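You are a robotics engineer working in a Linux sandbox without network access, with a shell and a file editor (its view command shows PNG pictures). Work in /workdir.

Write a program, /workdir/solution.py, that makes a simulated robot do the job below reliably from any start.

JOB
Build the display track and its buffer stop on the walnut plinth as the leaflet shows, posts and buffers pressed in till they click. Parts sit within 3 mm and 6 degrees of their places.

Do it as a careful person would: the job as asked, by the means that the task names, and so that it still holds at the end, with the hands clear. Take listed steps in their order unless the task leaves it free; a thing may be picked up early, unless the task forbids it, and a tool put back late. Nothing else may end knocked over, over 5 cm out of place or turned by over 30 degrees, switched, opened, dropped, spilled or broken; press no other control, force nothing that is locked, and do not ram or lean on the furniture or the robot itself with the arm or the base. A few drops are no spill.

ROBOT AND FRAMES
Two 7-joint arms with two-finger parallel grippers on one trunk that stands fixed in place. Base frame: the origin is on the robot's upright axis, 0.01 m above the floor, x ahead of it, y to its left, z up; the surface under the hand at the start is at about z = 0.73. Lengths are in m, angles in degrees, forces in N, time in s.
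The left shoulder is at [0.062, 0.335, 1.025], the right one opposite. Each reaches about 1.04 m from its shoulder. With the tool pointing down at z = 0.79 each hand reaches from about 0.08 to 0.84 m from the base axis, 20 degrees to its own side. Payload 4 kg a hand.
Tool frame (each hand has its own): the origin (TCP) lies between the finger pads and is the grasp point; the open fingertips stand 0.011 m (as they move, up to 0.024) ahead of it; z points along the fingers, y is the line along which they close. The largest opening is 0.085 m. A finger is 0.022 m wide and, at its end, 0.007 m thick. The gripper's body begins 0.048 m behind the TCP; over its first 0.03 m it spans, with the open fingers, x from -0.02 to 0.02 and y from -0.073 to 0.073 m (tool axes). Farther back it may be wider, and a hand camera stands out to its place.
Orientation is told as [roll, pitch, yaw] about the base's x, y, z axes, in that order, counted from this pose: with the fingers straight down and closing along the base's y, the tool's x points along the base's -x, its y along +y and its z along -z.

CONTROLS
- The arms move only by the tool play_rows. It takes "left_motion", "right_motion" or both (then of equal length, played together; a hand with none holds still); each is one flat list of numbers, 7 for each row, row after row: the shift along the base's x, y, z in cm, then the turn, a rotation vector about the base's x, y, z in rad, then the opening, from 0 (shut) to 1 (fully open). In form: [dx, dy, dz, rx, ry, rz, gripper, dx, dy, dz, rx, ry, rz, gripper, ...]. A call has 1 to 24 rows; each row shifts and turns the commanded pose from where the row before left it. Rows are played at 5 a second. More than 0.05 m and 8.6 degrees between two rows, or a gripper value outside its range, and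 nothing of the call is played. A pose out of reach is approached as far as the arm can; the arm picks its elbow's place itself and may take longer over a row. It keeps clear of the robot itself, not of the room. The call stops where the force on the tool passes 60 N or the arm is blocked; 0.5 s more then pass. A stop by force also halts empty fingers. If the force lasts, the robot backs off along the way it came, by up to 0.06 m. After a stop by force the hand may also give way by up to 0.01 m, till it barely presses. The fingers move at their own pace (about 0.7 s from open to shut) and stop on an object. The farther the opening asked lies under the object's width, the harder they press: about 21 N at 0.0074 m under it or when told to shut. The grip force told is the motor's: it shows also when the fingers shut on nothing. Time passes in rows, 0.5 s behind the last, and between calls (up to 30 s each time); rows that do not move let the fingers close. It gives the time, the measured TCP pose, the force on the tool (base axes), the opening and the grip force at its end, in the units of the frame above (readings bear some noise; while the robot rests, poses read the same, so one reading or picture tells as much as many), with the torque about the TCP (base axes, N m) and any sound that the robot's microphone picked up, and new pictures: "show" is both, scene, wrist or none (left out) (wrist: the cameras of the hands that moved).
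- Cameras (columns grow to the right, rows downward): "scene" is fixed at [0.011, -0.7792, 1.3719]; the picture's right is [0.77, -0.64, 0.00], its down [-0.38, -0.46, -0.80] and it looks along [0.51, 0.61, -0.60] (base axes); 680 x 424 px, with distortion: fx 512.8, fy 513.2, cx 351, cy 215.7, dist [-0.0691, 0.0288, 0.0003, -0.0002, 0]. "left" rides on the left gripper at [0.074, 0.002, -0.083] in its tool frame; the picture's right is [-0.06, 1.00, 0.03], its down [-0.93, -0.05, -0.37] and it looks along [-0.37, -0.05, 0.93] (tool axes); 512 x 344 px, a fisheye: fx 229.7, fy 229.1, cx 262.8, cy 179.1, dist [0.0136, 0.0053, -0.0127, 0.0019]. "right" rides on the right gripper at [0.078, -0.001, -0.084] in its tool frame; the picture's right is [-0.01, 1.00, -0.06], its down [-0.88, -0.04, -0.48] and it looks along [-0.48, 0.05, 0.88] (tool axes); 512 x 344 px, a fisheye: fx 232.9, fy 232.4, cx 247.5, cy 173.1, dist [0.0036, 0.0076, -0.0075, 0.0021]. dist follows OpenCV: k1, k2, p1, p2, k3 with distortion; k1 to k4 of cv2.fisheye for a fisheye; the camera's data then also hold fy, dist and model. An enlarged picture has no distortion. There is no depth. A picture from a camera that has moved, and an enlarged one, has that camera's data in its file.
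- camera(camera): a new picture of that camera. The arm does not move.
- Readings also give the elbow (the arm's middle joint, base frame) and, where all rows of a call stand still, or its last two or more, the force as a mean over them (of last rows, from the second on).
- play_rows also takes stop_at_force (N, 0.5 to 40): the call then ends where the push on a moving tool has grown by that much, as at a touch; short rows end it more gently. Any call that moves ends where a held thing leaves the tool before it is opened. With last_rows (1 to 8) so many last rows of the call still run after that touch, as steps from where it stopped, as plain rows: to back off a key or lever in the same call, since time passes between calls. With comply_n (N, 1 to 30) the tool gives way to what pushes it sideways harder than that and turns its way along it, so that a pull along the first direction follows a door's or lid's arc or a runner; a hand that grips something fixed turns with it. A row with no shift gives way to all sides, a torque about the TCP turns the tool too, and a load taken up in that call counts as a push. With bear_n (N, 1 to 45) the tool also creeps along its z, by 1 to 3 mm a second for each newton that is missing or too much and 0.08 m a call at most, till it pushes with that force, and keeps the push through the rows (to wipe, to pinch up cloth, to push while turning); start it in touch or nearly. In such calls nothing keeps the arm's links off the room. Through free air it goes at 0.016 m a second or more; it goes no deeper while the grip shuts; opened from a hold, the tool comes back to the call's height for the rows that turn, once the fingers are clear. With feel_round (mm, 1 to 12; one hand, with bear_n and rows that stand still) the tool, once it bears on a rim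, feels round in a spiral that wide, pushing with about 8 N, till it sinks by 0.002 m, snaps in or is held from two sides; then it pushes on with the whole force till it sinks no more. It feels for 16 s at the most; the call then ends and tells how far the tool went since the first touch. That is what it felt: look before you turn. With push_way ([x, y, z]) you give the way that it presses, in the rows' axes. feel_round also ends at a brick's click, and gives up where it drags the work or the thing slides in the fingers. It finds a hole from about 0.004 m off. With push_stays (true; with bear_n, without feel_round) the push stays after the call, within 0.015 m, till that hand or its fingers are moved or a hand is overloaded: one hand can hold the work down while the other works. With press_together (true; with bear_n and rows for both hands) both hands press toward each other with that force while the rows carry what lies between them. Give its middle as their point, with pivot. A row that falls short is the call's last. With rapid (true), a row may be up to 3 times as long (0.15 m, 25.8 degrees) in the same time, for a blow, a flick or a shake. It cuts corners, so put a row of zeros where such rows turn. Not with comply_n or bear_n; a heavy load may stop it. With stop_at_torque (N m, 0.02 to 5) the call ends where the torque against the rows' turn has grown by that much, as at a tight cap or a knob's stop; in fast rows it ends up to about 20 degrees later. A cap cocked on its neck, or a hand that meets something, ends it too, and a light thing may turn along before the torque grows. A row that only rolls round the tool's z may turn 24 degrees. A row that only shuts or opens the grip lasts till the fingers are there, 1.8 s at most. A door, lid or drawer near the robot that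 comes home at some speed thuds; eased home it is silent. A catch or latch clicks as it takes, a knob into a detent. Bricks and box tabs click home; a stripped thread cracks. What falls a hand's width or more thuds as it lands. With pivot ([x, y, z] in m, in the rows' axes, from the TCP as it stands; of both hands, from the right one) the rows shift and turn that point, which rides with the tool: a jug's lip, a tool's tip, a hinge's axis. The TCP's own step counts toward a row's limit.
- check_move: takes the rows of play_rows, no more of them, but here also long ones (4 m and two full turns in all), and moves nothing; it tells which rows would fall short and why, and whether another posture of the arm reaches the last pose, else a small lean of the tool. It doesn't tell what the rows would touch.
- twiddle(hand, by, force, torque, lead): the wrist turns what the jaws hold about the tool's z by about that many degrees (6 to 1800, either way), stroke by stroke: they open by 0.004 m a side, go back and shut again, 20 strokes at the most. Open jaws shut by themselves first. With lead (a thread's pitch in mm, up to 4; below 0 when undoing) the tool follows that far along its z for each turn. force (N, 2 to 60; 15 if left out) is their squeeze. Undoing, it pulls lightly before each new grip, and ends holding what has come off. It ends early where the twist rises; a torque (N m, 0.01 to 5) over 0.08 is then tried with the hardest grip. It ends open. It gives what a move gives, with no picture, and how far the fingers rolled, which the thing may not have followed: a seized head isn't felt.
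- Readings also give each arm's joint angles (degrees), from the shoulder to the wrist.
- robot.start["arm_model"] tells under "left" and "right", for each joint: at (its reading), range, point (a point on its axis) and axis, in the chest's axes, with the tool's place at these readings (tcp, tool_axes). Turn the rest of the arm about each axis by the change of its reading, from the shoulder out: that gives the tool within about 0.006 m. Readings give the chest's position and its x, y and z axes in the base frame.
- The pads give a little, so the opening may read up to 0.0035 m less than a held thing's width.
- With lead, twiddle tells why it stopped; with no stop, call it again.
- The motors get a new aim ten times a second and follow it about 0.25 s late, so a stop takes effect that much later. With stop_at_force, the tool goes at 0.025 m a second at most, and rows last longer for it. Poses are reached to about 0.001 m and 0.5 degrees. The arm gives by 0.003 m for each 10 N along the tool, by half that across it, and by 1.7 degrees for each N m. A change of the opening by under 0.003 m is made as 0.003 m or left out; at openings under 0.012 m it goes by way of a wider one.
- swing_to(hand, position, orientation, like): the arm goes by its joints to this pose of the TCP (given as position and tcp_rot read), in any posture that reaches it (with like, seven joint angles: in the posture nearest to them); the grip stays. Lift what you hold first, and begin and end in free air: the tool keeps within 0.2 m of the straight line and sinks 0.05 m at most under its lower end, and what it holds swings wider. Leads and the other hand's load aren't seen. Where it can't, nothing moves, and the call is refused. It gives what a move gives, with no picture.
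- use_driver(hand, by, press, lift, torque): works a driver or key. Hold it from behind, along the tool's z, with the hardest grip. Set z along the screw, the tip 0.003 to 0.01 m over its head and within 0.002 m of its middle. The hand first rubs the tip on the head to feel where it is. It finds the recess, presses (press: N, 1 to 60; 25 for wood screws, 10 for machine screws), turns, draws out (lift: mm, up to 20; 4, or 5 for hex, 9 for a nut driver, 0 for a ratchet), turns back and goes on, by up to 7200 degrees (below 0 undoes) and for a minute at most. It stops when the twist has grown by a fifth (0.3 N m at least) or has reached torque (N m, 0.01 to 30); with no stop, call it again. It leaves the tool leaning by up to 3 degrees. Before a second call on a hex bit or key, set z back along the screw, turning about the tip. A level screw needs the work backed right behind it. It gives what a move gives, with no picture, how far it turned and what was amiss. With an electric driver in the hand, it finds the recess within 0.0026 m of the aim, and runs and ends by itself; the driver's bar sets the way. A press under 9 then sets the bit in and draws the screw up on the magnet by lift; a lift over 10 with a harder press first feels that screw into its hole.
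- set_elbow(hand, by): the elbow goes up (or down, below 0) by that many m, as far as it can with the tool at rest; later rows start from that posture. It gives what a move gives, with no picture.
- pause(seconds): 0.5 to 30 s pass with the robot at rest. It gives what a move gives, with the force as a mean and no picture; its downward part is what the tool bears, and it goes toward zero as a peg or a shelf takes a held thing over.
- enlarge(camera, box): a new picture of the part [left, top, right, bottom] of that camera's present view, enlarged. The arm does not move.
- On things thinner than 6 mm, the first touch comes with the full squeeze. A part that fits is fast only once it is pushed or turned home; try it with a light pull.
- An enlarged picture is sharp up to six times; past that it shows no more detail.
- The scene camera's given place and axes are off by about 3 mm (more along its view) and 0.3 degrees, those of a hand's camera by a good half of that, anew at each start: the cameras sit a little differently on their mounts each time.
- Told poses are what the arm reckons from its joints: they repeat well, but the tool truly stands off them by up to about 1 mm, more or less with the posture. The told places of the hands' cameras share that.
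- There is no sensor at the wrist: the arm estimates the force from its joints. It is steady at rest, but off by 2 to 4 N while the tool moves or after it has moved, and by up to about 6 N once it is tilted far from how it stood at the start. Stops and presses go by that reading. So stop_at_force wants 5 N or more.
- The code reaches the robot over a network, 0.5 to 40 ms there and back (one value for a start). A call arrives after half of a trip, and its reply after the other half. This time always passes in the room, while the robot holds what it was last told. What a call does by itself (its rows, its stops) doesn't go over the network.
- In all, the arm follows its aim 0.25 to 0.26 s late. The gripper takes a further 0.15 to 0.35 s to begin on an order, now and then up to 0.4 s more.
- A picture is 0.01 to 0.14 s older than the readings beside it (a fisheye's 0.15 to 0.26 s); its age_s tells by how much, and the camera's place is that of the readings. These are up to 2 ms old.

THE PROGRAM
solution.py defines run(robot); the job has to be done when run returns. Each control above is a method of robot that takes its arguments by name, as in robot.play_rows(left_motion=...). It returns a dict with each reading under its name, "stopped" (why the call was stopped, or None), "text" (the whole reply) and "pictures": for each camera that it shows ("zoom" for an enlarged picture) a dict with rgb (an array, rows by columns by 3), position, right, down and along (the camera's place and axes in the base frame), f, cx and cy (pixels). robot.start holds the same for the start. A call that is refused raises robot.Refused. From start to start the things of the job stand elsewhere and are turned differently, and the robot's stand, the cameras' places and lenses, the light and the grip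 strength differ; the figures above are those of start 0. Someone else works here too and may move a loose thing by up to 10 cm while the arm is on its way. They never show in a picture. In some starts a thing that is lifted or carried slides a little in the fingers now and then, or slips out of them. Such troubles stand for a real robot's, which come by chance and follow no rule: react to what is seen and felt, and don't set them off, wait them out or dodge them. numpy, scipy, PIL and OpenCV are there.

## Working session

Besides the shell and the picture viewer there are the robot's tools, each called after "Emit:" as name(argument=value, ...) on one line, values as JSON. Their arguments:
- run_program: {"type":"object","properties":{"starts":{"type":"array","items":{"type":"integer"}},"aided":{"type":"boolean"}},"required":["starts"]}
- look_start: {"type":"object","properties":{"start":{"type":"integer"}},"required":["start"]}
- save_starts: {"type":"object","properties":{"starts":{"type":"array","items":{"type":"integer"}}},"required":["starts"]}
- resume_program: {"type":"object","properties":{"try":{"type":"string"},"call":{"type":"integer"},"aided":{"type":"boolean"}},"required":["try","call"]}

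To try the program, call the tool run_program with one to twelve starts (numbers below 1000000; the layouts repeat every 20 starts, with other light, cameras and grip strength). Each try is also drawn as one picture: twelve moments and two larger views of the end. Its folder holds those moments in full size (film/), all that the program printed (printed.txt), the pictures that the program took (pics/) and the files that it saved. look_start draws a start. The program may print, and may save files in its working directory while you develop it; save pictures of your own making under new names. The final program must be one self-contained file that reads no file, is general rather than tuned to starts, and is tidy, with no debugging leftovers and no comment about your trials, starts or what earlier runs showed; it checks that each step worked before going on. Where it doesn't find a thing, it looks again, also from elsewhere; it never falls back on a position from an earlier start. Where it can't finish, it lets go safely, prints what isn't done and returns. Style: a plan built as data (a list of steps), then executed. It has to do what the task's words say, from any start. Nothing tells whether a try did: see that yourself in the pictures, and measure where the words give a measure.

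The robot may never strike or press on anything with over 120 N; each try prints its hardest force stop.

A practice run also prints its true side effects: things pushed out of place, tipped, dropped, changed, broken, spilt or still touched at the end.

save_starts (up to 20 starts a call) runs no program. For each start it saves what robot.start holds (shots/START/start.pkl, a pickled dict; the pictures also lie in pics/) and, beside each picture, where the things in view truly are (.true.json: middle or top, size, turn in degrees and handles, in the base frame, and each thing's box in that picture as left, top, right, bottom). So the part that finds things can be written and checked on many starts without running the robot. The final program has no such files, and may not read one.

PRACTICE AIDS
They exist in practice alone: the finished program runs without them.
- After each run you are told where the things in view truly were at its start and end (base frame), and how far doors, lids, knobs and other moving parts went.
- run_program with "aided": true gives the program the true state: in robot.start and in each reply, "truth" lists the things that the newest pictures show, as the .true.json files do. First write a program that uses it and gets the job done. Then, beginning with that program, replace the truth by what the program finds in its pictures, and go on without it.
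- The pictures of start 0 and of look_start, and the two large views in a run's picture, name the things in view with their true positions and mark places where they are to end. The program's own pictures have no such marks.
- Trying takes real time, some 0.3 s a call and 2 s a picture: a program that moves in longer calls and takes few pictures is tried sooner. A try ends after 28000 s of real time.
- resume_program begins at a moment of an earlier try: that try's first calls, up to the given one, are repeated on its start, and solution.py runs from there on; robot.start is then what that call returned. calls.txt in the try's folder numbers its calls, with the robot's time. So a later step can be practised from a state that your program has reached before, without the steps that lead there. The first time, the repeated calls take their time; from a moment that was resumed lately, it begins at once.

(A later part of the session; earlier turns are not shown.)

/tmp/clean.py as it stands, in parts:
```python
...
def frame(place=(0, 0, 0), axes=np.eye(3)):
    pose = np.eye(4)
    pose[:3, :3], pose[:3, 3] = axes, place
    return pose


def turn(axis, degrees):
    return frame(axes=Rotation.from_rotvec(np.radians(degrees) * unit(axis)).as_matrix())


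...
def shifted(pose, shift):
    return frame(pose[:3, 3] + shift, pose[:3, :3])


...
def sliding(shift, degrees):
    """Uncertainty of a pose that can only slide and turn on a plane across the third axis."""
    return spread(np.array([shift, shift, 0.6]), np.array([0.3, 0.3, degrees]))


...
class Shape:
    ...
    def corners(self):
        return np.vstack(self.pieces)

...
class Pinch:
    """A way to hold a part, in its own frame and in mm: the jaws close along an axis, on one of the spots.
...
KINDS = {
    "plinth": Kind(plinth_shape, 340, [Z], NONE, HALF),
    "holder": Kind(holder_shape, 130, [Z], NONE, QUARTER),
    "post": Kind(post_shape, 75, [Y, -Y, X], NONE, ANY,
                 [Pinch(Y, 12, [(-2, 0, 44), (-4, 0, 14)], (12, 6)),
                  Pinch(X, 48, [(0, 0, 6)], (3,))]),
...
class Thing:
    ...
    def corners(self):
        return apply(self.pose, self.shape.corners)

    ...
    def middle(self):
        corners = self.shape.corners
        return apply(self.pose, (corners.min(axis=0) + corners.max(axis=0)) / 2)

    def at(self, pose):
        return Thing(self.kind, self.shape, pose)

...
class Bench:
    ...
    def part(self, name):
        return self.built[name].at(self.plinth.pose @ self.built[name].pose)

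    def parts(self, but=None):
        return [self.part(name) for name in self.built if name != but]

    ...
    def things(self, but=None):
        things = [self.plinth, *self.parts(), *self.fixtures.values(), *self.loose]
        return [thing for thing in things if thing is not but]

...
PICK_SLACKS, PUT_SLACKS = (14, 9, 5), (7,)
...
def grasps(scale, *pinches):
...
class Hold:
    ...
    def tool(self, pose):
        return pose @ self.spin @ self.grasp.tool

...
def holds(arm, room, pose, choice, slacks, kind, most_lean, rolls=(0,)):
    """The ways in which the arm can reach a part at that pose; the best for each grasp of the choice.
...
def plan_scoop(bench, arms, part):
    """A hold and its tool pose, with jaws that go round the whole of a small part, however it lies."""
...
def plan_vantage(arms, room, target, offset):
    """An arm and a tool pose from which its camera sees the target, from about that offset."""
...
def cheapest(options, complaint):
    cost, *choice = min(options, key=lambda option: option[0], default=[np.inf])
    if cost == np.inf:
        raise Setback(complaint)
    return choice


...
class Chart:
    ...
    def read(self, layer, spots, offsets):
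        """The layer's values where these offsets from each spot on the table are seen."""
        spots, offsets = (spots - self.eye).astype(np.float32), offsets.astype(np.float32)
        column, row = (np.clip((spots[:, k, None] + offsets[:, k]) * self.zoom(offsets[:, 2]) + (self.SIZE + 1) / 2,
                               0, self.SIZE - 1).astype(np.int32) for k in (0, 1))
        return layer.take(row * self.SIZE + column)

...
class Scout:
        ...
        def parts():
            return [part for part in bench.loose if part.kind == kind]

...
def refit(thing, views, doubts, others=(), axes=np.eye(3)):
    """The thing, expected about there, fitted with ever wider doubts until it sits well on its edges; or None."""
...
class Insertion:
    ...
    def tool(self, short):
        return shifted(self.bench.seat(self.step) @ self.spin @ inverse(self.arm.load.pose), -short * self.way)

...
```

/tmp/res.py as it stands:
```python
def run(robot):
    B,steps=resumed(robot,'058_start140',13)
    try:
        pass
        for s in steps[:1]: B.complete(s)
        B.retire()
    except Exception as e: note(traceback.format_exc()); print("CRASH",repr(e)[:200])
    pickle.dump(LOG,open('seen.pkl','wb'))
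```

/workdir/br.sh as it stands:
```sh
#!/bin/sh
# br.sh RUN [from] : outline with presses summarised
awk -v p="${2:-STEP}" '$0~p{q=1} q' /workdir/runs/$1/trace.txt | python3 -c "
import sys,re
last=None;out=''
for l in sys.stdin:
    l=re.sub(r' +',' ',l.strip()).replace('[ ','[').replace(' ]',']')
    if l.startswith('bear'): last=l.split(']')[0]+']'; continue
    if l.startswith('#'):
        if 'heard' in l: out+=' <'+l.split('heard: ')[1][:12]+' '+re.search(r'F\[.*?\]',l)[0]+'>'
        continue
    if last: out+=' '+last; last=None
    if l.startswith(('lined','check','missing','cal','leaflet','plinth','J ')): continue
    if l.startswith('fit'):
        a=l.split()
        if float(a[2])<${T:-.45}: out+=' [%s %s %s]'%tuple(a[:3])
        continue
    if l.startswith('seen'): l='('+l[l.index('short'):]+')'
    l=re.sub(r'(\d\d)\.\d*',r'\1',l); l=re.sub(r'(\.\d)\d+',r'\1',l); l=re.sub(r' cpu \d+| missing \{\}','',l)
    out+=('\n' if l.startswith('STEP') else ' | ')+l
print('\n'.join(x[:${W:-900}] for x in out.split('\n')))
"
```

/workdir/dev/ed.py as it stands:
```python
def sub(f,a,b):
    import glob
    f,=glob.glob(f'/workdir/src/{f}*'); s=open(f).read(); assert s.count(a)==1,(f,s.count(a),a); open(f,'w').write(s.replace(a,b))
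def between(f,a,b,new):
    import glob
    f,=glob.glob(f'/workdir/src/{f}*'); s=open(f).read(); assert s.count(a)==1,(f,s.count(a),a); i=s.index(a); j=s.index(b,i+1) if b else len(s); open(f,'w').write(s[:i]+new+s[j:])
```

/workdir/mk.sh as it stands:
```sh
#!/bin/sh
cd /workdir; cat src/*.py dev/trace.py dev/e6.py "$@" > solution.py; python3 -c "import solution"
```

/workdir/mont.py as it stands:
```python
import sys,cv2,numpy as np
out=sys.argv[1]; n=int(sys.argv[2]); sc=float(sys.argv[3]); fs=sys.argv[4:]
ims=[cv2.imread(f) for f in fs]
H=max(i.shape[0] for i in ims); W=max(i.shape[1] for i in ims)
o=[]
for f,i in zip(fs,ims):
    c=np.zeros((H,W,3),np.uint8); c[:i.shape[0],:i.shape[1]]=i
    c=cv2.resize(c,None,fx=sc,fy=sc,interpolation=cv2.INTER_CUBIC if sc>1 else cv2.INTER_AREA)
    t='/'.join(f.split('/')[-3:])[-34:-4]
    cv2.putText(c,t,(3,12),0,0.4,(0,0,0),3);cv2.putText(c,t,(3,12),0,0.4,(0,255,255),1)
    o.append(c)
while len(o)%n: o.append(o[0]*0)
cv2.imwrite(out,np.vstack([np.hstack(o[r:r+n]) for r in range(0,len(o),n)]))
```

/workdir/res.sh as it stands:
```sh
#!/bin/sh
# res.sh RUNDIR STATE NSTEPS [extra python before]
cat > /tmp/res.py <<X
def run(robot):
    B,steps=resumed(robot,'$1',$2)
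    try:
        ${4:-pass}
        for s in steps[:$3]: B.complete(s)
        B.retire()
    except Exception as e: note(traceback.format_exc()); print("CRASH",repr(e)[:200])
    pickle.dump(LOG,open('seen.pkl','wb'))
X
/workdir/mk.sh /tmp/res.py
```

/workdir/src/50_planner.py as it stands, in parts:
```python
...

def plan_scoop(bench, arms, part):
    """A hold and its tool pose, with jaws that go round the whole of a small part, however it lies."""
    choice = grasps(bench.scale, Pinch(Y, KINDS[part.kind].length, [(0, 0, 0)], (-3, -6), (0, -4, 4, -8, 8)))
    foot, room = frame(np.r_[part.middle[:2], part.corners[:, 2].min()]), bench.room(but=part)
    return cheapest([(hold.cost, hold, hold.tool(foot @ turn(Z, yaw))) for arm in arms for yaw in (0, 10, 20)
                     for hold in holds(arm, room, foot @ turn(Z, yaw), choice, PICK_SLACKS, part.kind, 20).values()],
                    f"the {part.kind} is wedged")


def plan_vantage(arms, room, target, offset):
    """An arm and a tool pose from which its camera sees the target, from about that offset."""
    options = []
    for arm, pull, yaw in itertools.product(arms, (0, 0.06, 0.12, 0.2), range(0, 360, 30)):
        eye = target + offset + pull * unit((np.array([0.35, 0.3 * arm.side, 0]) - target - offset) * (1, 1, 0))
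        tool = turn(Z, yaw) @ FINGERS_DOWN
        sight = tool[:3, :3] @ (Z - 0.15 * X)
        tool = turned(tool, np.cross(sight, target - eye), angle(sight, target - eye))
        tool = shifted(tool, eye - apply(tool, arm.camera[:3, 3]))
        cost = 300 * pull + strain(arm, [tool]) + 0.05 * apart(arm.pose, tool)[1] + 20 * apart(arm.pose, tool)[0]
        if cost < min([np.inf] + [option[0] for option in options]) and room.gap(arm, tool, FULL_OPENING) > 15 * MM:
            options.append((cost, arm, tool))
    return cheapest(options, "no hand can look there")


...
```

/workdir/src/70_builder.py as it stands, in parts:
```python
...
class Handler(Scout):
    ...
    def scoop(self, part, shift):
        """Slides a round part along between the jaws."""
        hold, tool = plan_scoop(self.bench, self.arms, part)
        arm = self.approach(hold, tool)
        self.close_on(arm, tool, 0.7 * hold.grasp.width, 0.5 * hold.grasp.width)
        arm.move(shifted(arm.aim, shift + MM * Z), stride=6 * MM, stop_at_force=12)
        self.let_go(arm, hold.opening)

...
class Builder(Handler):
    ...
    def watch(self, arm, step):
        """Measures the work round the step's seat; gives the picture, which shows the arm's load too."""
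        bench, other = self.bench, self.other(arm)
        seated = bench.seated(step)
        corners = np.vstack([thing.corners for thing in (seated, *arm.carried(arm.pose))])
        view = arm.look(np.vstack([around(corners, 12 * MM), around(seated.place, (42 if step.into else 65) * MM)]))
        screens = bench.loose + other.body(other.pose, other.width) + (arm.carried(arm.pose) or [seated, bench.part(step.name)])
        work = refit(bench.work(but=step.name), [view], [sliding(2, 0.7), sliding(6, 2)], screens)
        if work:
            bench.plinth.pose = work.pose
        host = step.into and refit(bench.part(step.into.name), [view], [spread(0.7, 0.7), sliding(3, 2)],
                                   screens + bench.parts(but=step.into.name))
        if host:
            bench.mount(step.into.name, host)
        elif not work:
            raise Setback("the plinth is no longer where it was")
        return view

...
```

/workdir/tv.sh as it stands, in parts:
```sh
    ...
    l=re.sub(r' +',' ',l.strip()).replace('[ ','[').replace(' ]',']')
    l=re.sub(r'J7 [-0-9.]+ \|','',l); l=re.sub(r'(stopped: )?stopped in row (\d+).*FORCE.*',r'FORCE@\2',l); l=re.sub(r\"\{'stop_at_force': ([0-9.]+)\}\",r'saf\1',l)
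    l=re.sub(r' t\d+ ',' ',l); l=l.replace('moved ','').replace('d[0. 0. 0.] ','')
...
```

Emit:
run_program(starts=[141,142,144,145,146,147,148,149])

```text
start 141: the program ran to its end; ended at 788 s after 536 calls; force stops 0; side effects: none; picture: runs/061_start141/film.png
truly, at the start (base frame, m): walnut track plinth middle [0.439, 0.038, 0.744], turned -78.0 degrees; oak sleeper middle [0.538, 0.383, 0.742], turned 32.0 degrees; oak sleeper middle [0.309, 0.286, 0.742], turned -125.0 degrees; oak sleeper middle [0.279, 0.472, 0.742], turned 73.0 degrees; oak sleeper middle [0.396, 0.41, 0.742], turned -7.0 degrees; oak sleeper middle [0.523, 0.463, 0.742], turned 89.0 degrees; oak sleeper middle [0.455, 0.282, 0.742], turned 39.0 degrees; black rail middle [0.3, 0.04, 0.749], turned -73.0 degrees; black rail middle [0.334, 0.051, 0.749], turned -73.0 degrees; red stop beam middle [0.412, -0.31, 0.741], turned 15.0 degrees; brass stop lantern middle [0.339, -0.108, 0.752], turned -72.0 degrees; buffer stop post middle [0.52, -0.215, 0.777], turned 101.0 degrees; buffer stop post middle [0.573, -0.205, 0.777], turned 101.0 degrees; black buffer middle [0.442, -0.186, 0.742], turned -20.0 degrees; black buffer middle [0.631, -0.302, 0.742], turned 159.0 degrees; display track leaflet middle [0.648, 0.074, 0.866], turned -79.0 degrees
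truly, at the end (base frame, m): walnut track plinth middle [0.438, 0.037, 0.744], turned -77.0 degrees; oak sleeper middle [0.436, 0.044, 0.757], turned 103.0 degrees; oak sleeper middle [0.445, 0.003, 0.757], turned -77.0 degrees; oak sleeper middle [0.454, -0.038, 0.757], turned 103.0 degrees; oak sleeper middle [0.408, 0.168, 0.757], turned 103.0 degrees; oak sleeper middle [0.427, 0.085, 0.757], turned 103.0 degrees; oak sleeper middle [0.417, 0.126, 0.757], turned 103.0 degrees; black rail middle [0.398, 0.056, 0.767], turned -77.0 degrees; black rail middle [0.465, 0.071, 0.767], turned -77.0 degrees; red stop beam middle [0.464, -0.079, 0.81], turned -168.0 degrees; brass stop lantern middle [0.464, -0.079, 0.83], turned 153.0 degrees; buffer stop post middle [0.514, -0.078, 0.781], turned -77.0 degrees; buffer stop post middle [0.417, -0.099, 0.781], turned -77.0 degrees; black buffer middle [0.489, -0.062, 0.81], turned 14.0 degrees; black buffer middle [0.433, -0.075, 0.81], turned 13.0 degrees; black pin cap middle [0.29, 0.553, 0.742], turned -127.0 degrees

start 142: the program ran to its end; ended at 841 s after 627 calls; force stops 0; side effects: none; picture: runs/061_start142/film.png
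truly, at the start (base frame, m): walnut track plinth middle [0.598, 0.121, 0.759], turned -79.0 degrees; oak sleeper middle [0.529, 0.376, 0.757], turned -156.0 degrees; oak sleeper middle [0.528, -0.151, 0.757], turned -143.0 degrees; oak sleeper middle [0.424, 0.377, 0.757], turned -89.0 degrees; oak sleeper middle [0.39, 0.466, 0.757], turned -79.0 degrees; oak sleeper middle [0.519, 0.497, 0.757], turned 113.0 degrees; oak sleeper middle [0.712, 0.378, 0.757], turned -76.0 degrees; black rail middle [0.445, 0.049, 0.764], turned -70.0 degrees; black rail middle [0.482, 0.063, 0.764], turned -70.0 degrees; red stop beam middle [0.68, 0.456, 0.756], turned 6.0 degrees; brass stop lantern middle [0.848, -0.12, 0.768], turned -137.0 degrees; buffer stop post middle [0.646, -0.194, 0.795], turned 109.0 degrees; buffer stop post middle [0.701, -0.175, 0.795], turned 109.0 degrees; black buffer middle [0.604, -0.259, 0.757], turned 2.0 degrees; black buffer middle [0.543, -0.257, 0.757], turned 140.0 degrees; grooved rail holder middle [0.463, 0.056, 0.755], turned -70.0 degrees
truly, at the end (base frame, m): walnut track plinth middle [0.6, 0.12, 0.759], turned -79.0 degrees; oak sleeper middle [0.599, 0.128, 0.772], turned -79.0 degrees; oak sleeper middle [0.607, 0.083, 0.772], turned 101.0 degrees; oak sleeper middle [0.573, 0.263, 0.772], turned -79.0 degrees; oak sleeper middle [0.59, 0.173, 0.772], turned 101.0 degrees; oak sleeper middle [0.581, 0.218, 0.772], turned 101.0 degrees; oak sleeper middle [0.616, 0.038, 0.772], turned -79.0 degrees; black rail middle [0.631, 0.157, 0.784], turned -79.0 degrees; black rail middle [0.558, 0.142, 0.784], turned -79.0 degrees; red stop beam middle [0.625, -0.007, 0.83], turned -169.0 degrees; brass stop lantern middle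 [0.625, -0.007, 0.852], turned -142.0 degrees; buffer stop post middle [0.68, -0.006, 0.799], turned -79.0 degrees; buffer stop post middle [0.573, -0.027, 0.799], turned -79.0 degrees; black buffer middle [0.592, -0.001, 0.83], turned 11.0 degrees; black buffer middle [0.653, 0.011, 0.83], turned 13.0 degrees; black pin cap middle [0.382, 0.565, 0.756], turned -65.0 degrees

start 144: the program ran to its end; ended at 1000 s after 685 calls; force stops 0; side effects: none; picture: runs/061_start144/film.png
truly, at the start (base frame, m): walnut track plinth middle [0.65, -0.141, 0.754], turned -97.0 degrees; oak sleeper middle [0.581, 0.145, 0.752], turned 83.0 degrees; oak sleeper middle [0.586, 0.1, 0.752], turned 90.0 degrees; oak sleeper middle [0.674, 0.223, 0.752], turned 59.0 degrees; oak sleeper middle [0.721, 0.104, 0.752], turned -117.0 degrees; oak sleeper middle [0.802, 0.211, 0.752], turned 124.0 degrees; oak sleeper middle [0.693, 0.346, 0.752], turned -101.0 degrees; black rail middle [0.505, -0.057, 0.759], turned -103.0 degrees; black rail middle [0.543, -0.065, 0.759], turned -103.0 degrees; red stop beam middle [0.424, -0.423, 0.751], turned -89.0 degrees; brass stop lantern middle [0.822, -0.407, 0.763], turned 61.0 degrees; buffer stop post middle [0.532, -0.392, 0.789], turned 66.0 degrees; buffer stop post middle [0.584, -0.415, 0.789], turned 66.0 degrees; black buffer middle [0.77, -0.513, 0.752], turned -127.0 degrees; black buffer middle [0.67, -0.351, 0.752], turned -141.0 degrees; buffer parts holder middle [0.547, -0.429, 0.752], turned -114.0 degrees
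truly, at the end (base frame, m): walnut track plinth middle [0.65, -0.142, 0.754], turned -96.0 degrees; oak sleeper middle [0.661, -0.046, 0.767], turned -96.0 degrees; oak sleeper middle [0.666, -0.002, 0.767], turned -97.0 degrees; oak sleeper middle [0.646, -0.178, 0.767], turned 84.0 degrees; oak sleeper middle [0.656, -0.09, 0.767], turned -96.0 degrees; oak sleeper middle [0.651, -0.134, 0.767], turned 84.0 degrees; oak sleeper middle [0.641, -0.222, 0.767], turned 84.0 degrees; black rail middle [0.689, -0.118, 0.779], turned 84.0 degrees; black rail middle [0.617, -0.109, 0.779], turned -96.0 degrees; red stop beam middle [0.636, -0.266, 0.824], turned 174.0 degrees; brass stop lantern middle [0.636, -0.266, 0.845], turned 114.0 degrees; buffer stop post middle [0.583, -0.271, 0.793], turned -96.0 degrees; buffer stop post middle [0.687, -0.282, 0.793], turned -96.0 degrees; black buffer middle [0.667, -0.258, 0.824], turned -6.0 degrees; black buffer middle [0.607, -0.25, 0.824], turned -4.0 degrees; buffer parts holder middle [0.547, -0.429, 0.752], turned -114.0 degrees
sleeper 1: the sleeper slipped out of the fingers
sleeper 6: the sleeper slipped out of the fingers

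start 145: the program ran to its end; ended at 988 s after 684 calls; force stops 0; side effects: none; picture: runs/061_start145/film.png
truly, at the start (base frame, m): walnut track plinth middle [0.544, 0.127, 0.748], turned -76.0 degrees; oak sleeper middle [0.405, 0.362, 0.746], turned 25.0 degrees; oak sleeper middle [0.347, 0.36, 0.746], turned 37.0 degrees; oak sleeper middle [0.52, 0.533, 0.746], turned -125.0 degrees; oak sleeper middle [0.355, 0.537, 0.746], turned -65.0 degrees; oak sleeper middle [0.573, 0.456, 0.746], turned -45.0 degrees; oak sleeper middle [0.471, -0.16, 0.746], turned 77.0 degrees; black rail middle [0.629, 0.145, 0.747], turned 104.0 degrees; black rail middle [0.426, 0.126, 0.753], turned -86.0 degrees; red stop beam middle [0.382, 0.481, 0.745], turned -155.0 degrees; brass stop lantern middle [0.714, -0.076, 0.756], turned 102.0 degrees; buffer stop post middle [0.584, -0.14, 0.781], turned 104.0 degrees; buffer stop post middle [0.636, -0.127, 0.781], turned 105.0 degrees; black buffer middle [0.508, -0.066, 0.746], turned 7.0 degrees; black buffer middle [0.709, -0.132, 0.746], turned -50.0 degrees; grooved rail holder middle [0.408, 0.124, 0.744], turned -86.0 degrees
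truly, at the end (base frame, m): walnut track plinth middle [0.544, 0.126, 0.748], turned -76.0 degrees; oak sleeper middle [0.511, 0.256, 0.761], turned 104.0 degrees; oak sleeper middle [0.562, 0.052, 0.761], turned 104.0 degrees; oak sleeper middle [0.532, 0.174, 0.761], turned -76.0 degrees; oak sleeper middle [0.542, 0.133, 0.761], turned -76.0 degrees; oak sleeper middle [0.521, 0.214, 0.761], turned 104.0 degrees; oak sleeper middle [0.552, 0.093, 0.761], turned -76.0 degrees; black rail middle [0.504, 0.144, 0.771], turned 104.0 degrees; black rail middle [0.57, 0.16, 0.771], turned -76.0 degrees; red stop beam middle [0.573, 0.012, 0.814], turned -166.0 degrees; brass stop lantern middle [0.573, 0.012, 0.833], turned -164.0 degrees; buffer stop post middle [0.527, -0.01, 0.785], turned -76.0 degrees; buffer stop post middle [0.623, 0.015, 0.785], turned -76.0 degrees; black buffer middle [0.543, 0.015, 0.814], turned -166.0 degrees; black buffer middle [0.598, 0.029, 0.814], turned 14.0 degrees; black pin cap middle [0.315, 0.614, 0.746], turned -137.0 degrees
beam: the plinth is no longer where it was

start 146: the program ran to its end; ended at 788 s after 589 calls; force stops 0; side effects: none; picture: runs/061_start146/film.png
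truly, at the start (base frame, m): walnut track plinth middle [0.526, 0.06, 0.754], turned -86.0 degrees; oak sleeper middle [0.405, 0.326, 0.752], turned -87.0 degrees; oak sleeper middle [0.446, 0.259, 0.752], turned 77.0 degrees; oak sleeper middle [0.343, 0.422, 0.752], turned -178.0 degrees; oak sleeper middle [0.486, 0.537, 0.752], turned -75.0 degrees; oak sleeper middle [0.653, 0.383, 0.752], turned -81.0 degrees; oak sleeper middle [0.541, 0.403, 0.752], turned 19.0 degrees; black rail middle [0.309, 0.098, 0.753], turned 94.0 degrees; black rail middle [0.404, 0.085, 0.758], turned -76.0 degrees; red stop beam middle [0.386, -0.174, 0.751], turned -111.0 degrees; brass stop lantern middle [0.382, -0.074, 0.762], turned 97.0 degrees; buffer stop post middle [0.61, -0.189, 0.786], turned 67.0 degrees; buffer stop post middle [0.658, -0.209, 0.786], turned 67.0 degrees; black buffer middle [0.475, -0.23, 0.752], turned -11.0 degrees; black buffer middle [0.451, -0.307, 0.752], turned -163.0 degrees; oak cylinder block middle [0.563, 0.676, 0.773], turned -104.0 degrees
truly, at the end (base frame, m): walnut track plinth middle [0.526, 0.058, 0.754], turned -86.0 degrees; oak sleeper middle [0.523, 0.107, 0.766], turned 94.0 degrees; oak sleeper middle [0.517, 0.188, 0.766], turned 94.0 degrees; oak sleeper middle [0.528, 0.025, 0.766], turned 94.0 degrees; oak sleeper middle [0.531, -0.016, 0.766], turned 94.0 degrees; oak sleeper middle [0.52, 0.147, 0.766], turned -86.0 degrees; oak sleeper middle [0.526, 0.066, 0.766], turned 94.0 degrees; black rail middle [0.491, 0.081, 0.776], turned 94.0 degrees; black rail middle [0.558, 0.086, 0.776], turned -86.0 degrees; red stop beam middle [0.534, -0.056, 0.818], turned -176.0 degrees; brass stop lantern middle [0.534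, -0.056, 0.837], turned 41.0 degrees; buffer stop post middle [0.583, -0.062, 0.79], turned -86.0 degrees; buffer stop post middle [0.487, -0.069, 0.789], turned -86.0 degrees; black buffer middle [0.561, -0.043, 0.818], turned 5.0 degrees; black buffer middle [0.505, -0.048, 0.818], turned -177.0 degrees; black pin cap middle [0.298, 0.655, 0.752], turned -28.0 degrees
beam: the beam slipped out of the fingers

start 147: the program ran to its end; ended at 1016 s after 706 calls; force stops 0; side effects: none; picture: runs/061_start147/film.png
truly, at the start (base frame, m): walnut track plinth middle [0.581, 0.1, 0.749], turned -89.0 degrees; oak sleeper middle [0.507, 0.563, 0.747], turned 53.0 degrees; oak sleeper middle [0.448, 0.332, 0.747], turned -79.0 degrees; oak sleeper middle [0.541, 0.413, 0.747], turned -92.0 degrees; oak sleeper middle [0.597, 0.345, 0.747], turned -68.0 degrees; oak sleeper middle [0.712, 0.508, 0.747], turned -166.0 degrees; oak sleeper middle [0.432, 0.403, 0.747], turned 141.0 degrees; black rail middle [0.436, 0.055, 0.754], turned -86.0 degrees; black rail middle [0.476, 0.058, 0.754], turned -86.0 degrees; red stop beam middle [0.632, -0.319, 0.746], turned -1.0 degrees; brass stop lantern middle [0.512, -0.13, 0.758], turned -164.0 degrees; buffer stop post middle [0.622, -0.173, 0.785], turned 103.0 degrees; buffer stop post middle [0.679, -0.16, 0.785], turned 103.0 degrees; black buffer middle [0.729, -0.12, 0.747], turned 148.0 degrees; black buffer middle [0.6, -0.097, 0.747], turned 94.0 degrees; buffer parts holder middle [0.657, -0.195, 0.747], turned -77.0 degrees
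truly, at the end (base frame, m): walnut track plinth middle [0.58, 0.1, 0.749], turned -89.0 degrees; oak sleeper middle [0.581, 0.063, 0.763], turned 91.0 degrees; oak sleeper middle [0.58, 0.108, 0.763], turned 91.0 degrees; oak sleeper middle [0.579, 0.2, 0.763], turned -89.0 degrees; oak sleeper middle [0.581, 0.017, 0.763], turned -89.0 degrees; oak sleeper middle [0.578, 0.247, 0.763], turned -89.0 degrees; oak sleeper middle [0.579, 0.155, 0.763], turned 91.0 degrees; black rail middle [0.617, 0.13, 0.774], turned -89.0 degrees; black rail middle [0.542, 0.128, 0.774], turned -89.0 degrees; red stop beam middle [0.581, -0.029, 0.822], turned -179.0 degrees; brass stop lantern middle [0.581, -0.029, 0.843], turned 96.0 degrees; buffer stop post middle [0.527, -0.041, 0.789], turned -89.0 degrees; buffer stop post middle [0.636, -0.039, 0.79], turned -89.0 degrees; black buffer middle [0.549, -0.018, 0.821], turned 2.0 degrees; black buffer middle [0.612, -0.017, 0.822], turned 2.0 degrees; black pin cap middle [0.355, 0.578, 0.746], turned -81.0 degrees
buffer 2: the fingers did not get hold of the part
buffer 2: the plinth is no longer where it was

start 148: the program ran to its end; ended at 893 s after 642 calls; force stops 0; side effects: none; picture: runs/061_start148/film.png
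truly, at the start (base frame, m): walnut track plinth middle [0.546, 0.114, 0.751], turned -86.0 degrees; oak sleeper middle [0.389, 0.294, 0.749], turned -52.0 degrees; oak sleeper middle [0.514, 0.459, 0.749], turned -179.0 degrees; oak sleeper middle [0.379, 0.529, 0.749], turned -35.0 degrees; oak sleeper middle [0.416, -0.258, 0.749], turned 38.0 degrees; oak sleeper middle [0.629, 0.463, 0.749], turned -131.0 degrees; oak sleeper middle [0.719, 0.378, 0.749], turned -103.0 degrees; black rail middle [0.367, 0.093, 0.756], turned -83.0 degrees; black rail middle [0.404, 0.098, 0.756], turned -83.0 degrees; red stop beam middle [0.446, 0.368, 0.748], turned -14.0 degrees; brass stop lantern middle [0.557, -0.105, 0.759], turned 161.0 degrees; buffer stop post middle [0.555, -0.18, 0.784], turned 67.0 degrees; buffer stop post middle [0.605, -0.201, 0.784], turned 67.0 degrees; black buffer middle [0.39, -0.136, 0.749], turned 78.0 degrees; black buffer middle [0.652, -0.27, 0.749], turned -143.0 degrees; grooved rail holder middle [0.385, 0.096, 0.747], turned -83.0 degrees
truly, at the end (base frame, m): walnut track plinth middle [0.546, 0.116, 0.751], turned -86.0 degrees; oak sleeper middle [0.536, 0.25, 0.763], turned -86.0 degrees; oak sleeper middle [0.54, 0.207, 0.763], turned -86.0 degrees; oak sleeper middle [0.543, 0.165, 0.763], turned -86.0 degrees; oak sleeper middle [0.549, 0.081, 0.763], turned -86.0 degrees; oak sleeper middle [0.546, 0.123, 0.763], turned -86.0 degrees; oak sleeper middle [0.552, 0.039, 0.763], turned 94.0 degrees; black rail middle [0.579, 0.145, 0.774], turned -86.0 degrees; black rail middle [0.51, 0.14, 0.774], turned -86.0 degrees; red stop beam middle [0.555, -0.003, 0.817], turned -176.0 degrees; brass stop lantern middle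 [0.555, -0.003, 0.837], turned 141.0 degrees; buffer stop post middle [0.506, -0.016, 0.788], turned -86.0 degrees; buffer stop post middle [0.606, -0.009, 0.788], turned -86.0 degrees; black buffer middle [0.583, 0.01, 0.817], turned 5.0 degrees; black buffer middle [0.526, 0.006, 0.817], turned 6.0 degrees; black pin cap middle [0.48, 0.595, 0.749], turned -126.0 degrees

start 149: the program ran to its end; ended at 775 s after 581 calls; force stops 0; side effects: none; picture: runs/061_start149/film.png
truly, at the start (base frame, m): walnut track plinth middle [0.54, -0.111, 0.749], turned -89.0 degrees; oak sleeper middle [0.463, 0.128, 0.747], turned -77.0 degrees; oak sleeper middle [0.49, 0.373, 0.747], turned 127.0 degrees; oak sleeper middle [0.415, 0.233, 0.747], turned -13.0 degrees; oak sleeper middle [0.415, -0.437, 0.747], turned 22.0 degrees; oak sleeper middle [0.651, 0.189, 0.747], turned -130.0 degrees; oak sleeper middle [0.62, 0.328, 0.747], turned -12.0 degrees; black rail middle [0.383, -0.072, 0.754], turned -84.0 degrees; black rail middle [0.422, -0.068, 0.754], turned -84.0 degrees; red stop beam middle [0.522, 0.203, 0.746], turned -179.0 degrees; brass stop lantern middle [0.413, -0.296, 0.758], turned 115.0 degrees; buffer stop post middle [0.485, -0.365, 0.784], turned 99.0 degrees; buffer stop post middle [0.541, -0.355, 0.784], turned 99.0 degrees; black buffer middle [0.6, -0.499, 0.747], turned -104.0 degrees; black buffer middle [0.375, -0.307, 0.747], turned 86.0 degrees; grooved rail holder middle [0.402, -0.07, 0.745], turned -84.0 degrees
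truly, at the end (base frame, m): walnut track plinth middle [0.54, -0.111, 0.749], turned -89.0 degrees; oak sleeper middle [0.54, -0.103, 0.762], turned -88.0 degrees; oak sleeper middle [0.537, 0.03, 0.762], turned -88.0 degrees; oak sleeper middle [0.538, -0.014, 0.762], turned 92.0 degrees; oak sleeper middle [0.539, -0.059, 0.762], turned 92.0 degrees; oak sleeper middle [0.542, -0.193, 0.762], turned 92.0 degrees; oak sleeper middle [0.541, -0.148, 0.762], turned -89.0 degrees; black rail middle [0.576, -0.081, 0.774], turned -88.0 degrees; black rail middle [0.503, -0.084, 0.774], turned -88.0 degrees; red stop beam middle [0.544, -0.237, 0.819], turned -178.0 degrees; brass stop lantern middle [0.545, -0.237, 0.84], turned 162.0 degrees; buffer stop post middle [0.597, -0.245, 0.788], turned -89.0 degrees; buffer stop post middle [0.491, -0.248, 0.788], turned -89.0 degrees; black buffer middle [0.514, -0.226, 0.819], turned 2.0 degrees; black buffer middle [0.574, -0.224, 0.819], turned 3.0 degrees; black pin cap middle [0.365, 0.454, 0.747], turned -149.0 degrees
```

```bash
cd /workdir; ls runs/061_start145 | grep -v "^f[0-9]"; ls runs/061_start145/film | tail -4; ./sm.sh 061 | grep -v "post .@.*: P \*[0-9]*N ([0-9. -]*)$" | cut -c1-200; W=700 ./br.sh 061_start145 "STEP beam" | head -2; W=900 ./br.sh 061_start147 "STEP buffer 2" | head -3
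```

```text
calls.txt
film
film.png
pics
printed.txt
seen.pkl
solution.py
states.pkl
trace.txt
08_556s.png
09_765s.png
10_851s.png
11_988s.png
== 061_start141 4 snaps 0 thuds 0 blocked
  beam@10/308: M (4.1 0.4) (0.2 0.4)
  buffer 1@11/358: P 1.5 *9N (0.4 0.8)
  buffer 2@12/424: S f P 2.4 *7N (0.1 0.1)
== 061_start142 4 snaps 0 thuds 0 blocked
  sleeper 4@3/142: P f P (0.0 0.4)
  post 1@9/256: P P P *18N (1.2 2.3) (1.1 1.5)
  buffer 1@12/386: S f P 1.2 *11N (0.8 0.7)
  buffer 2@14/484: S f P 1.8 4.7 *19N (0.5 0.5)
== 061_start144 4 snaps 0 thuds 0 blocked
  sleeper 1@1/103: f P (0.0 0.7)
  sleeper 6@8/232: f M (0.0 0.6)
  buffer 1@15/430: S f P 1.4 4.6 *19N (0.0 0.4)
  buffer 2@17/552: S f P suppressed no hand can look there 0.9 4.3 *22N (0.0 0.5)
== 061_start145 4 snaps 0 thuds 0 blocked
  rail 2@7/248: DRAG f P (0.0 0.3)
  post 2@10/350: P P P *9N (0.8 0.3)
  beam@11/389: M (2.3 2.5) the plinth is no longer where it was
  buffer 1@13/459: S f S f P 1.1 *11N (0.0 0.3)
  buffer 2@16/563: S f P 0.8 *10N (0.2 0.2)
== 061_start146 4 snaps 0 thuds 0 blocked
  beam@11/326: f M (2.9 2.5) (0.1 0.6)
  buffer 1@13/387: P 0.8 5.4 *14N (0.5 0.5)
  buffer 2@14/476: P 0.8 4.3 *13N (-0.0 0.8)
== 061_start147 4 snaps 0 thuds 0 blocked
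  buffer 1@11/351: P 0.8 3.5 5.2 (3.2 1.5) SQ *24N (0.8 0.6)
  buffer 2@14/504: S DRAG f S f P -0.1 0.9 3.3 *26N (1.3 0.8) the plinth is no longer where it was
== 061_start148 4 snaps 0 thuds 0 blocked
  beam@10/353: M f M (1.1 1.0) (0.2 0.8)
  buffer 1@12/413: P 1.2 *16N (0.9 0.5)
  buffer 2@13/488: S f P noroute 1.7 4.5 *9N (0.5 0.5)
== 061_start149 4 snaps 0 thuds 0 blocked
  buffer 1@11/351: P 1.2 4.5 *14N (0.5 0.5)
  buffer 2@12/449: S f P 2.0 5.1 *12N (0.0 0.5)

STEP beam call 389 state 11 | PLAN beam at [380 480 745] up [-0.0 1. -0.0] left lean 1 c52 -> right lean 15 c13 MEET [447 5.3 813] [fit106 beam 0.44] [fit108 beam 0.38] | (short 2.3 off 2.5) [fit110 work 0.36] [fit111 work 0.36] | PRINT beam: the plinth is no longer where it was

STEP buffer 2 call 484 state 13 | PLAN buffer at [726 -117 748] up [0.9 0. 0.1] left lean 44 c76 -> left lean 19 c63 STOP [463 183 753] [0. -78 0.] | PRINT buffer 2: the fingers did not get hold of the part
STEP buffer 2 call 504 state 14 | PLAN buffer at [728 -120 747] up [0.9 0. 0.1] right lean 2 c60 -> right lean 11 c57 STOP [463 183 753] [0. -78 0.] [fit144 buffer 0.10] | PLAN none ['[731 -109 747] [5.3 -79 101]'] | FOUND state 15 | PLAN buffer at [685 -68 748] up [0.9 0. 0.1] right lean 4 c5 -> right lean 4 c10 STOP [463 183 753] [0. -78 0.] | FOUND state 16 | PLAN buffer at [459 180 748] up [0.9 0.0 0.1] left lean 5 c5 -> left lean 15 c9 [fit149 work 0.34] [fit150 work 0.33] [fit151 beam 0.30] [fit153 buffer 0.42] [fit155 work 0.37] [fit156 work 0.35] [fit158 work 0.34] [fit160 work 0.28] [fit161 work 0.32] [fit162 beam 0.38] | peg in -0.1 [fit165 work 0.42] [fit166 work 0.43] [fit167 beam 0.37] | peg in 0.9 bear [0.74 1.2 0.47] [fit170 work 0.37] [fit171 work 0.33] | peg in 3.3 slid 0.1 <snap F[1.3 26.3 -1.7]> bear [0.5 -0.2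 -1.2] [fit183 beam 0.41] [fit185 beam 0.18] | (short 1.3 of
```

```bash
cd /workdir && grep -n "fit1[01][0-9] \|^seen beam" runs/061_start145/trace.txt | sed 's/  */ /g' | cut -c1-90 | sed -n '9,16p'; grep "fit14[9] \|fit15[0-8] \|fit16[0-7] \|fit18[7-9] \|fit19[0-3] " runs/061_start147/trace.txt | sed 's/  */ /g' | cut -c1-90; python3 mont.py /tmp/m.png 3 0.6 runs/061_start145/f110.jpg runs/061_start147/f149.jpg runs/061_start147/f151.jpg runs/061_start147/f158.jpg runs/061_start147/f161.jpg runs/061_start147/f162.jpg
```

```text
479: fit108 beam 0.38 moved [ 0.46 0.36 -0.43] [ 0.22 0.02 -0.02]
480: fit109 beam 0.79 moved [ 0.25 0.41 -5.42] [ 0.29 -2.24 0.05]
481:seen beam [0.31 0.35 2.33] [-0.33 -2.12 0.06] short 2.3 off 2.5
484: fit110 work 0.36 moved [-0.75 -0.2 0.08] [-0.16 0.06 0.11]
485: fit111 work 0.36 moved [-0.82 -0.18 0.23] [-0.11 0.02 0.17]
494: fit112 work 0.72 moved [-0.72 -0.88 0.07] [0.03 0.19 0.04]
497: fit113 work 0.65 moved [-0.22 0.6 -0.68] [-0.36 0.18 0.11]
498: fit114 beam 0.61 moved [-0.42 0.35 0.32] [ 0.11 -0.06 0.02]
 fit149 work 0.34 moved [-1.09 0.37 -0.15] [-0.24 0.12 -0.16]
 fit150 work 0.33 moved [-1.08 0.37 -0.14] [-0.24 0.1 -0.16]
 fit151 beam 0.30 moved [-0.25 1.87 0.34] [-0.52 0.01 0.54]
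 fit152 beam 0.76 moved [-4.87 2.02 0.05] [-0.05 -0.01 0.81]
 fit153 buffer 0.42 moved [-0.74 -0.16 0.2 ] [-0.52 -0.01 -0.28]
 fit154 buffer 0.76 moved [-0.76 0.38 1.09] [11.72 0.25 -0.08]
 fit155 work 0.37 moved [-1.36 0.6 -0.13] [0.4 0.1 0.28]
 fit156 work 0.35 moved [-1.43 0.56 -0.04] [0.37 0.1 0.28]
 fit157 beam 0.87 moved [ 0.15 0.14 -0.25] [-0.81 -0.33 -0.12]
 fit158 work 0.34 moved [-1.7 1.54 -0.66] [ 0.74 0.01 -0.18]
 fit160 work 0.28 moved [ 0.62 -1.31 0.27] [0.01 0.06 0.61]
 fit161 work 0.32 moved [-3.55 -0.38 0.08] [ 0.21 -0.19 1.48]
 fit162 beam 0.38 moved [ 0.51 -1.07 0.17] [ 0.3 -0. 0.72]
 fit163 beam 0.84 moved [ 2.02 -1.04 0.01] [ 0.17 -0.02 0.68]
 fit164 buffer 0.77 moved [-0.1 0.26 0.28] [-0.51 -0.02 -0.43]
 fit165 work 0.42 moved [-2.23 -0.22 1.37] [ 0.31 -0.11 0.19]
 fit166 work 0.43 moved [-2.33 -0.2 1.37] [ 0.3 -0.12 0.24]
 fit167 beam 0.37 moved [ 0.12 -0.06 0.06] [ 0.16 -0.03 -0.08]
 fit187 work 0.37 moved [-1.97 -0.57 0.16] [0.05 0.03 0.37]
 fit188 work 0.37 moved [-2.12 -0.6 0.14] [0.06 0.03 0.44]
 fit189 work 0.59 moved [-0.01 0.46 1.16] [ 0.22 -0.66 0.21]
 fit190 work 0.54 moved [-0.34 -0.69 0.5 ] [-0.07 -0.77 0.21]
 fit191 work 0.54 moved [-0.39 -0.69 0.51] [-0.07 -0.77 0.23]
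 fit192 beam 0.79 moved [-0.21 -0.67 -0.31] [-0.52 0.08 0.2 ]
 fit193 beam 0.80 moved [-0.23 -0.74 -0.38] [-0.79 0.04 0.22]
```

View /tmp/m.png

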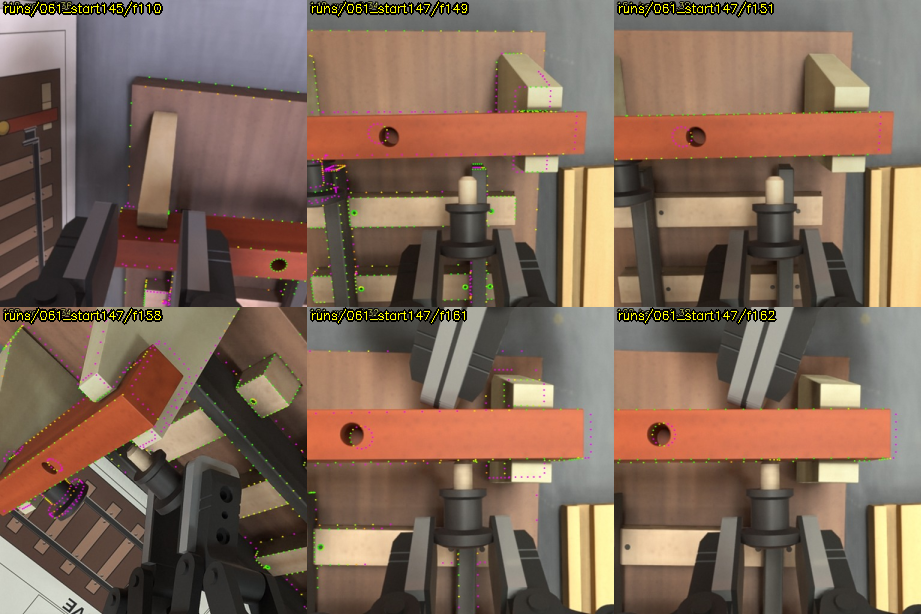

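```bash
cd /workdir && awk '/STEP buffer 2 call 484/{q=1} /peg in -0/{q=0} q' runs/061_start147/trace.txt | grep "^  #\|PLAN\|PRINT" | grep -v "d\[0. 0. 0.\]" | sed 's/  */ /g; s/\[ /[/g; s/ g[0-9.]* J7.*|//; s/ t[0-9]* / /; s/\([0-9]\)\.[0-9]*/\1/g; s/{.*}//; s/stopped in row/STOP/' | cut -c1-105 | awk 'NR<=30 || NR>=50'
```

```text
PLAN buffer at [726 -117 748] up [0 0 0] left lean 44 c76 -> left lean 19 c63 STOP [463 183 753] [0 -78 0
 #487 r n24 d[-305 -452 88] -> [332 -482 975] F[1 0 -0] w0 
 #488 r n3 d[-12 -18 3] -> [320 -501 979 ] F[1 0 0] w0 
 #491 l n24 d[366 -631 -149 ] -> [687 -131 830] F[-3 -0 -1 ] w41 
 #492 l n3 d[0 0 -30] -> [687 -131 800] F[-1 2 -0] w41 
 #494 l n2 d[12 0 -11] -> [699 -130 789] F[-1 0 -1] w41 
 #495 l n1 d[19 6 -21]  -> [718 -123 767] F[0 0 1] w41 
 #498 l n6 d[-29 -10 32] -> [688 -134 799] F[-0 1 -0] w41 
PRINT buffer 2: the fingers did not get hold of the part
 #502 l n14 d[-144 198 198] -> [544 64 998] F[-1 1 -0] w41 
PLAN buffer at [728 -120 747] up [0 0 0] right lean 2 c60 -> right lean 11 c57 STOP [463 183 753] [0 -78 
 #506 l n18 d[-224 435 -18] -> [320 499 980] F[-1 0 1 ] w85 
 #509 r n19 d[403 376 -168] -> [722 -125 810] F[1 0 -1] w36 
PLAN none ['[731 -109 747] [5 -79 101]']
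 #513 r n9 d[4 3 0] -> [728 -122 811] F[2 1 -0] w40 
 #514 r n2 d[1 3 -14] -> [729 -119 797] F[1 1 -0] w40 
 #515 r n1 d[3 6 -29]  -> [733 -112 767] F[1 -0 0] w40 
 #517 r n13 d[-43 48 1 ]  -> [692 -68 769] F[4 -5 0] w24 
 #519 r n6 d[-5 -10 43] -> [684 -73 812] F[1 0 -0] w41 
 #521 r n19 d[10 -42 173] -> [694 -116 985] F[0 1 -0] w41 
PLAN buffer at [685 -68 748] up [0 0 0] right lean 4 c5 -> right lean 4 c10 STOP [463 183 753] [0 -78 0 ]
 #530 r n24 d[-4 18 -115] -> [690 -97 870] F[1 1 -1] w34 
 #531 r n14 d[-2 9 -57] -> [687 -87 812] F[1 0 0] w34 
 #533 r n2 d[-0 1 -15] -> [687 -86 797] F[0 0 -0] w34 
 #534 r n1 d[-0 1 -30]  -> [686 -84 767] F[1 0 -0] w34 
 #536 r n6 d[0 0 45] -> [686 -84 812 ] F[0 0 -0] w20 
 #541 r n24 d[-134 148 90 ] -> [551 64 901] F[1 0 -1] w20 
 #542 r n22 d[-107 119 -82] -> [445 182 819] F[0 1 -0] w20 
 #543 r n19 d[-2 1 -54]  -> [442 183 767] F[2 0 0] w20 STOP 19 (right hand): FORCE's line, as far along a
 #545 r n6 d[-3 -0 44] -> [439 183 811] F[1 0 -0] w34 
```

```bash
cd /workdir && python3 - <<'E'
exec(open('dev/ed.py').read())
between('50','def plan_scoop(','def plan_vantage(','''def plan_scoop(bench, arms, part, shift):
    """A hold and its tool pose, with jaws that go round the whole of a small part, however it lies.

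    If possible, the hand still has room after the shift.
    """
    choice = grasps(bench.scale, Pinch(Y, KINDS[part.kind].length, [(0, 0, 0)], (-3, -6), (0, -4, 4, -8, 8)))
    feet = [frame(np.r_[part.middle[:2], part.corners[:, 2].min()]) @ turn(Z, yaw) for yaw in (0, 10, 20)]
    ahead = [thing.at(shifted(thing.pose, -shift)) for thing in bench.things(but=part)]
    rooms = {0: bench.room(but=part, extra=ahead), 200: bench.room(but=part)}
    return cheapest([(hold.cost + penalty, hold, hold.tool(foot))
                     for (penalty, room), arm, foot in itertools.product(rooms.items(), arms, feet)
                     for hold in holds(arm, room, foot, choice, PICK_SLACKS, part.kind, 20).values()],
                    f"the {part.kind} is wedged")


''')
sub('70','plan_scoop(self.bench, self.arms, part)','plan_scoop(self.bench, self.arms, part, shift)')
sub('70','''        work = refit(bench.work(but=step.name), [view], [sliding(2, 0.7), sliding(6, 2)], screens)
''','''        crowd = screens + bench.parts(but=step.name)
        work = (refit(bench.work(but=step.name), [view], [sliding(2, 0.7), sliding(6, 2)], screens)
                or refit(bench.plinth, [view], [sliding(2, 0.7)], crowd))
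''')
sub('70','''        crowd = screens + bench.parts(but=step.name)
''','')
sub('70','[sliding(2, 0.7)], crowd))','[sliding(2, 0.7)], screens + bench.parts()))')
E
./res.sh 061_start147 13 1
```

```text
(no output)
```

Emit:
resume_program(try="061_start147", call=484)

```text
start 147: the program ran to its end; ended at 1207 s after 396 calls; force stops 0; side effects: the hand isn't clear of tk beam; picture: runs/062_start147/film.png
truly, at the start (base frame, m): walnut track plinth middle [0.581, 0.1, 0.749], turned -89.0 degrees; oak sleeper middle [0.507, 0.563, 0.747], turned 53.0 degrees; oak sleeper middle [0.448, 0.332, 0.747], turned -79.0 degrees; oak sleeper middle [0.541, 0.413, 0.747], turned -92.0 degrees; oak sleeper middle [0.597, 0.345, 0.747], turned -68.0 degrees; oak sleeper middle [0.712, 0.508, 0.747], turned -166.0 degrees; oak sleeper middle [0.432, 0.403, 0.747], turned 141.0 degrees; black rail middle [0.436, 0.055, 0.754], turned -86.0 degrees; black rail middle [0.476, 0.058, 0.754], turned -86.0 degrees; red stop beam middle [0.632, -0.319, 0.746], turned -1.0 degrees; brass stop lantern middle [0.512, -0.13, 0.758], turned -164.0 degrees; buffer stop post middle [0.622, -0.173, 0.785], turned 103.0 degrees; buffer stop post middle [0.679, -0.16, 0.785], turned 103.0 degrees; black buffer middle [0.729, -0.12, 0.747], turned 148.0 degrees; black buffer middle [0.6, -0.097, 0.747], turned 94.0 degrees; buffer parts holder middle [0.657, -0.195, 0.747], turned -77.0 degrees
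truly, at the end (base frame, m): walnut track plinth middle [0.58, 0.101, 0.749], turned -89.0 degrees; oak sleeper middle [0.58, 0.063, 0.763], turned 91.0 degrees; oak sleeper middle [0.58, 0.109, 0.763], turned 91.0 degrees; oak sleeper middle [0.579, 0.201, 0.763], turned -89.0 degrees; oak sleeper middle [0.581, 0.017, 0.763], turned -89.0 degrees; oak sleeper middle [0.578, 0.247, 0.763], turned -89.0 degrees; oak sleeper middle [0.579, 0.155, 0.763], turned 91.0 degrees; black rail middle [0.617, 0.13, 0.774], turned -89.0 degrees; black rail middle [0.542, 0.128, 0.774], turned -89.0 degrees; red stop beam middle [0.581, -0.028, 0.822], turned -178.0 degrees; brass stop lantern middle [0.512, -0.13, 0.758], turned -164.0 degrees; buffer stop post middle [0.527, -0.04, 0.789], turned -89.0 degrees; buffer stop post middle [0.636, -0.038, 0.79], turned -89.0 degrees; black buffer middle [0.55, -0.017, 0.821], turned 180.0 degrees; black buffer middle [0.612, -0.015, 0.821], turned 10.0 degrees; buffer parts holder middle [0.653, -0.195, 0.747], turned -75.0 degrees
buffer 2: the fingers did not get hold of the part
buffer 2: the plinth is no longer where it was
buffer 2: the plinth is no longer where it was
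buffer 2: the plinth is no longer where it was
buffer 2: the plinth is no longer where it was
buffer 2: the plinth is no longer where it was
buffer 2: the plinth is no longer where it was
buffer 2: the plinth is no longer where it was
buffer 2: the plinth is no longer where it was
CRASH Setback('buffer 2 could not be fitted')
```

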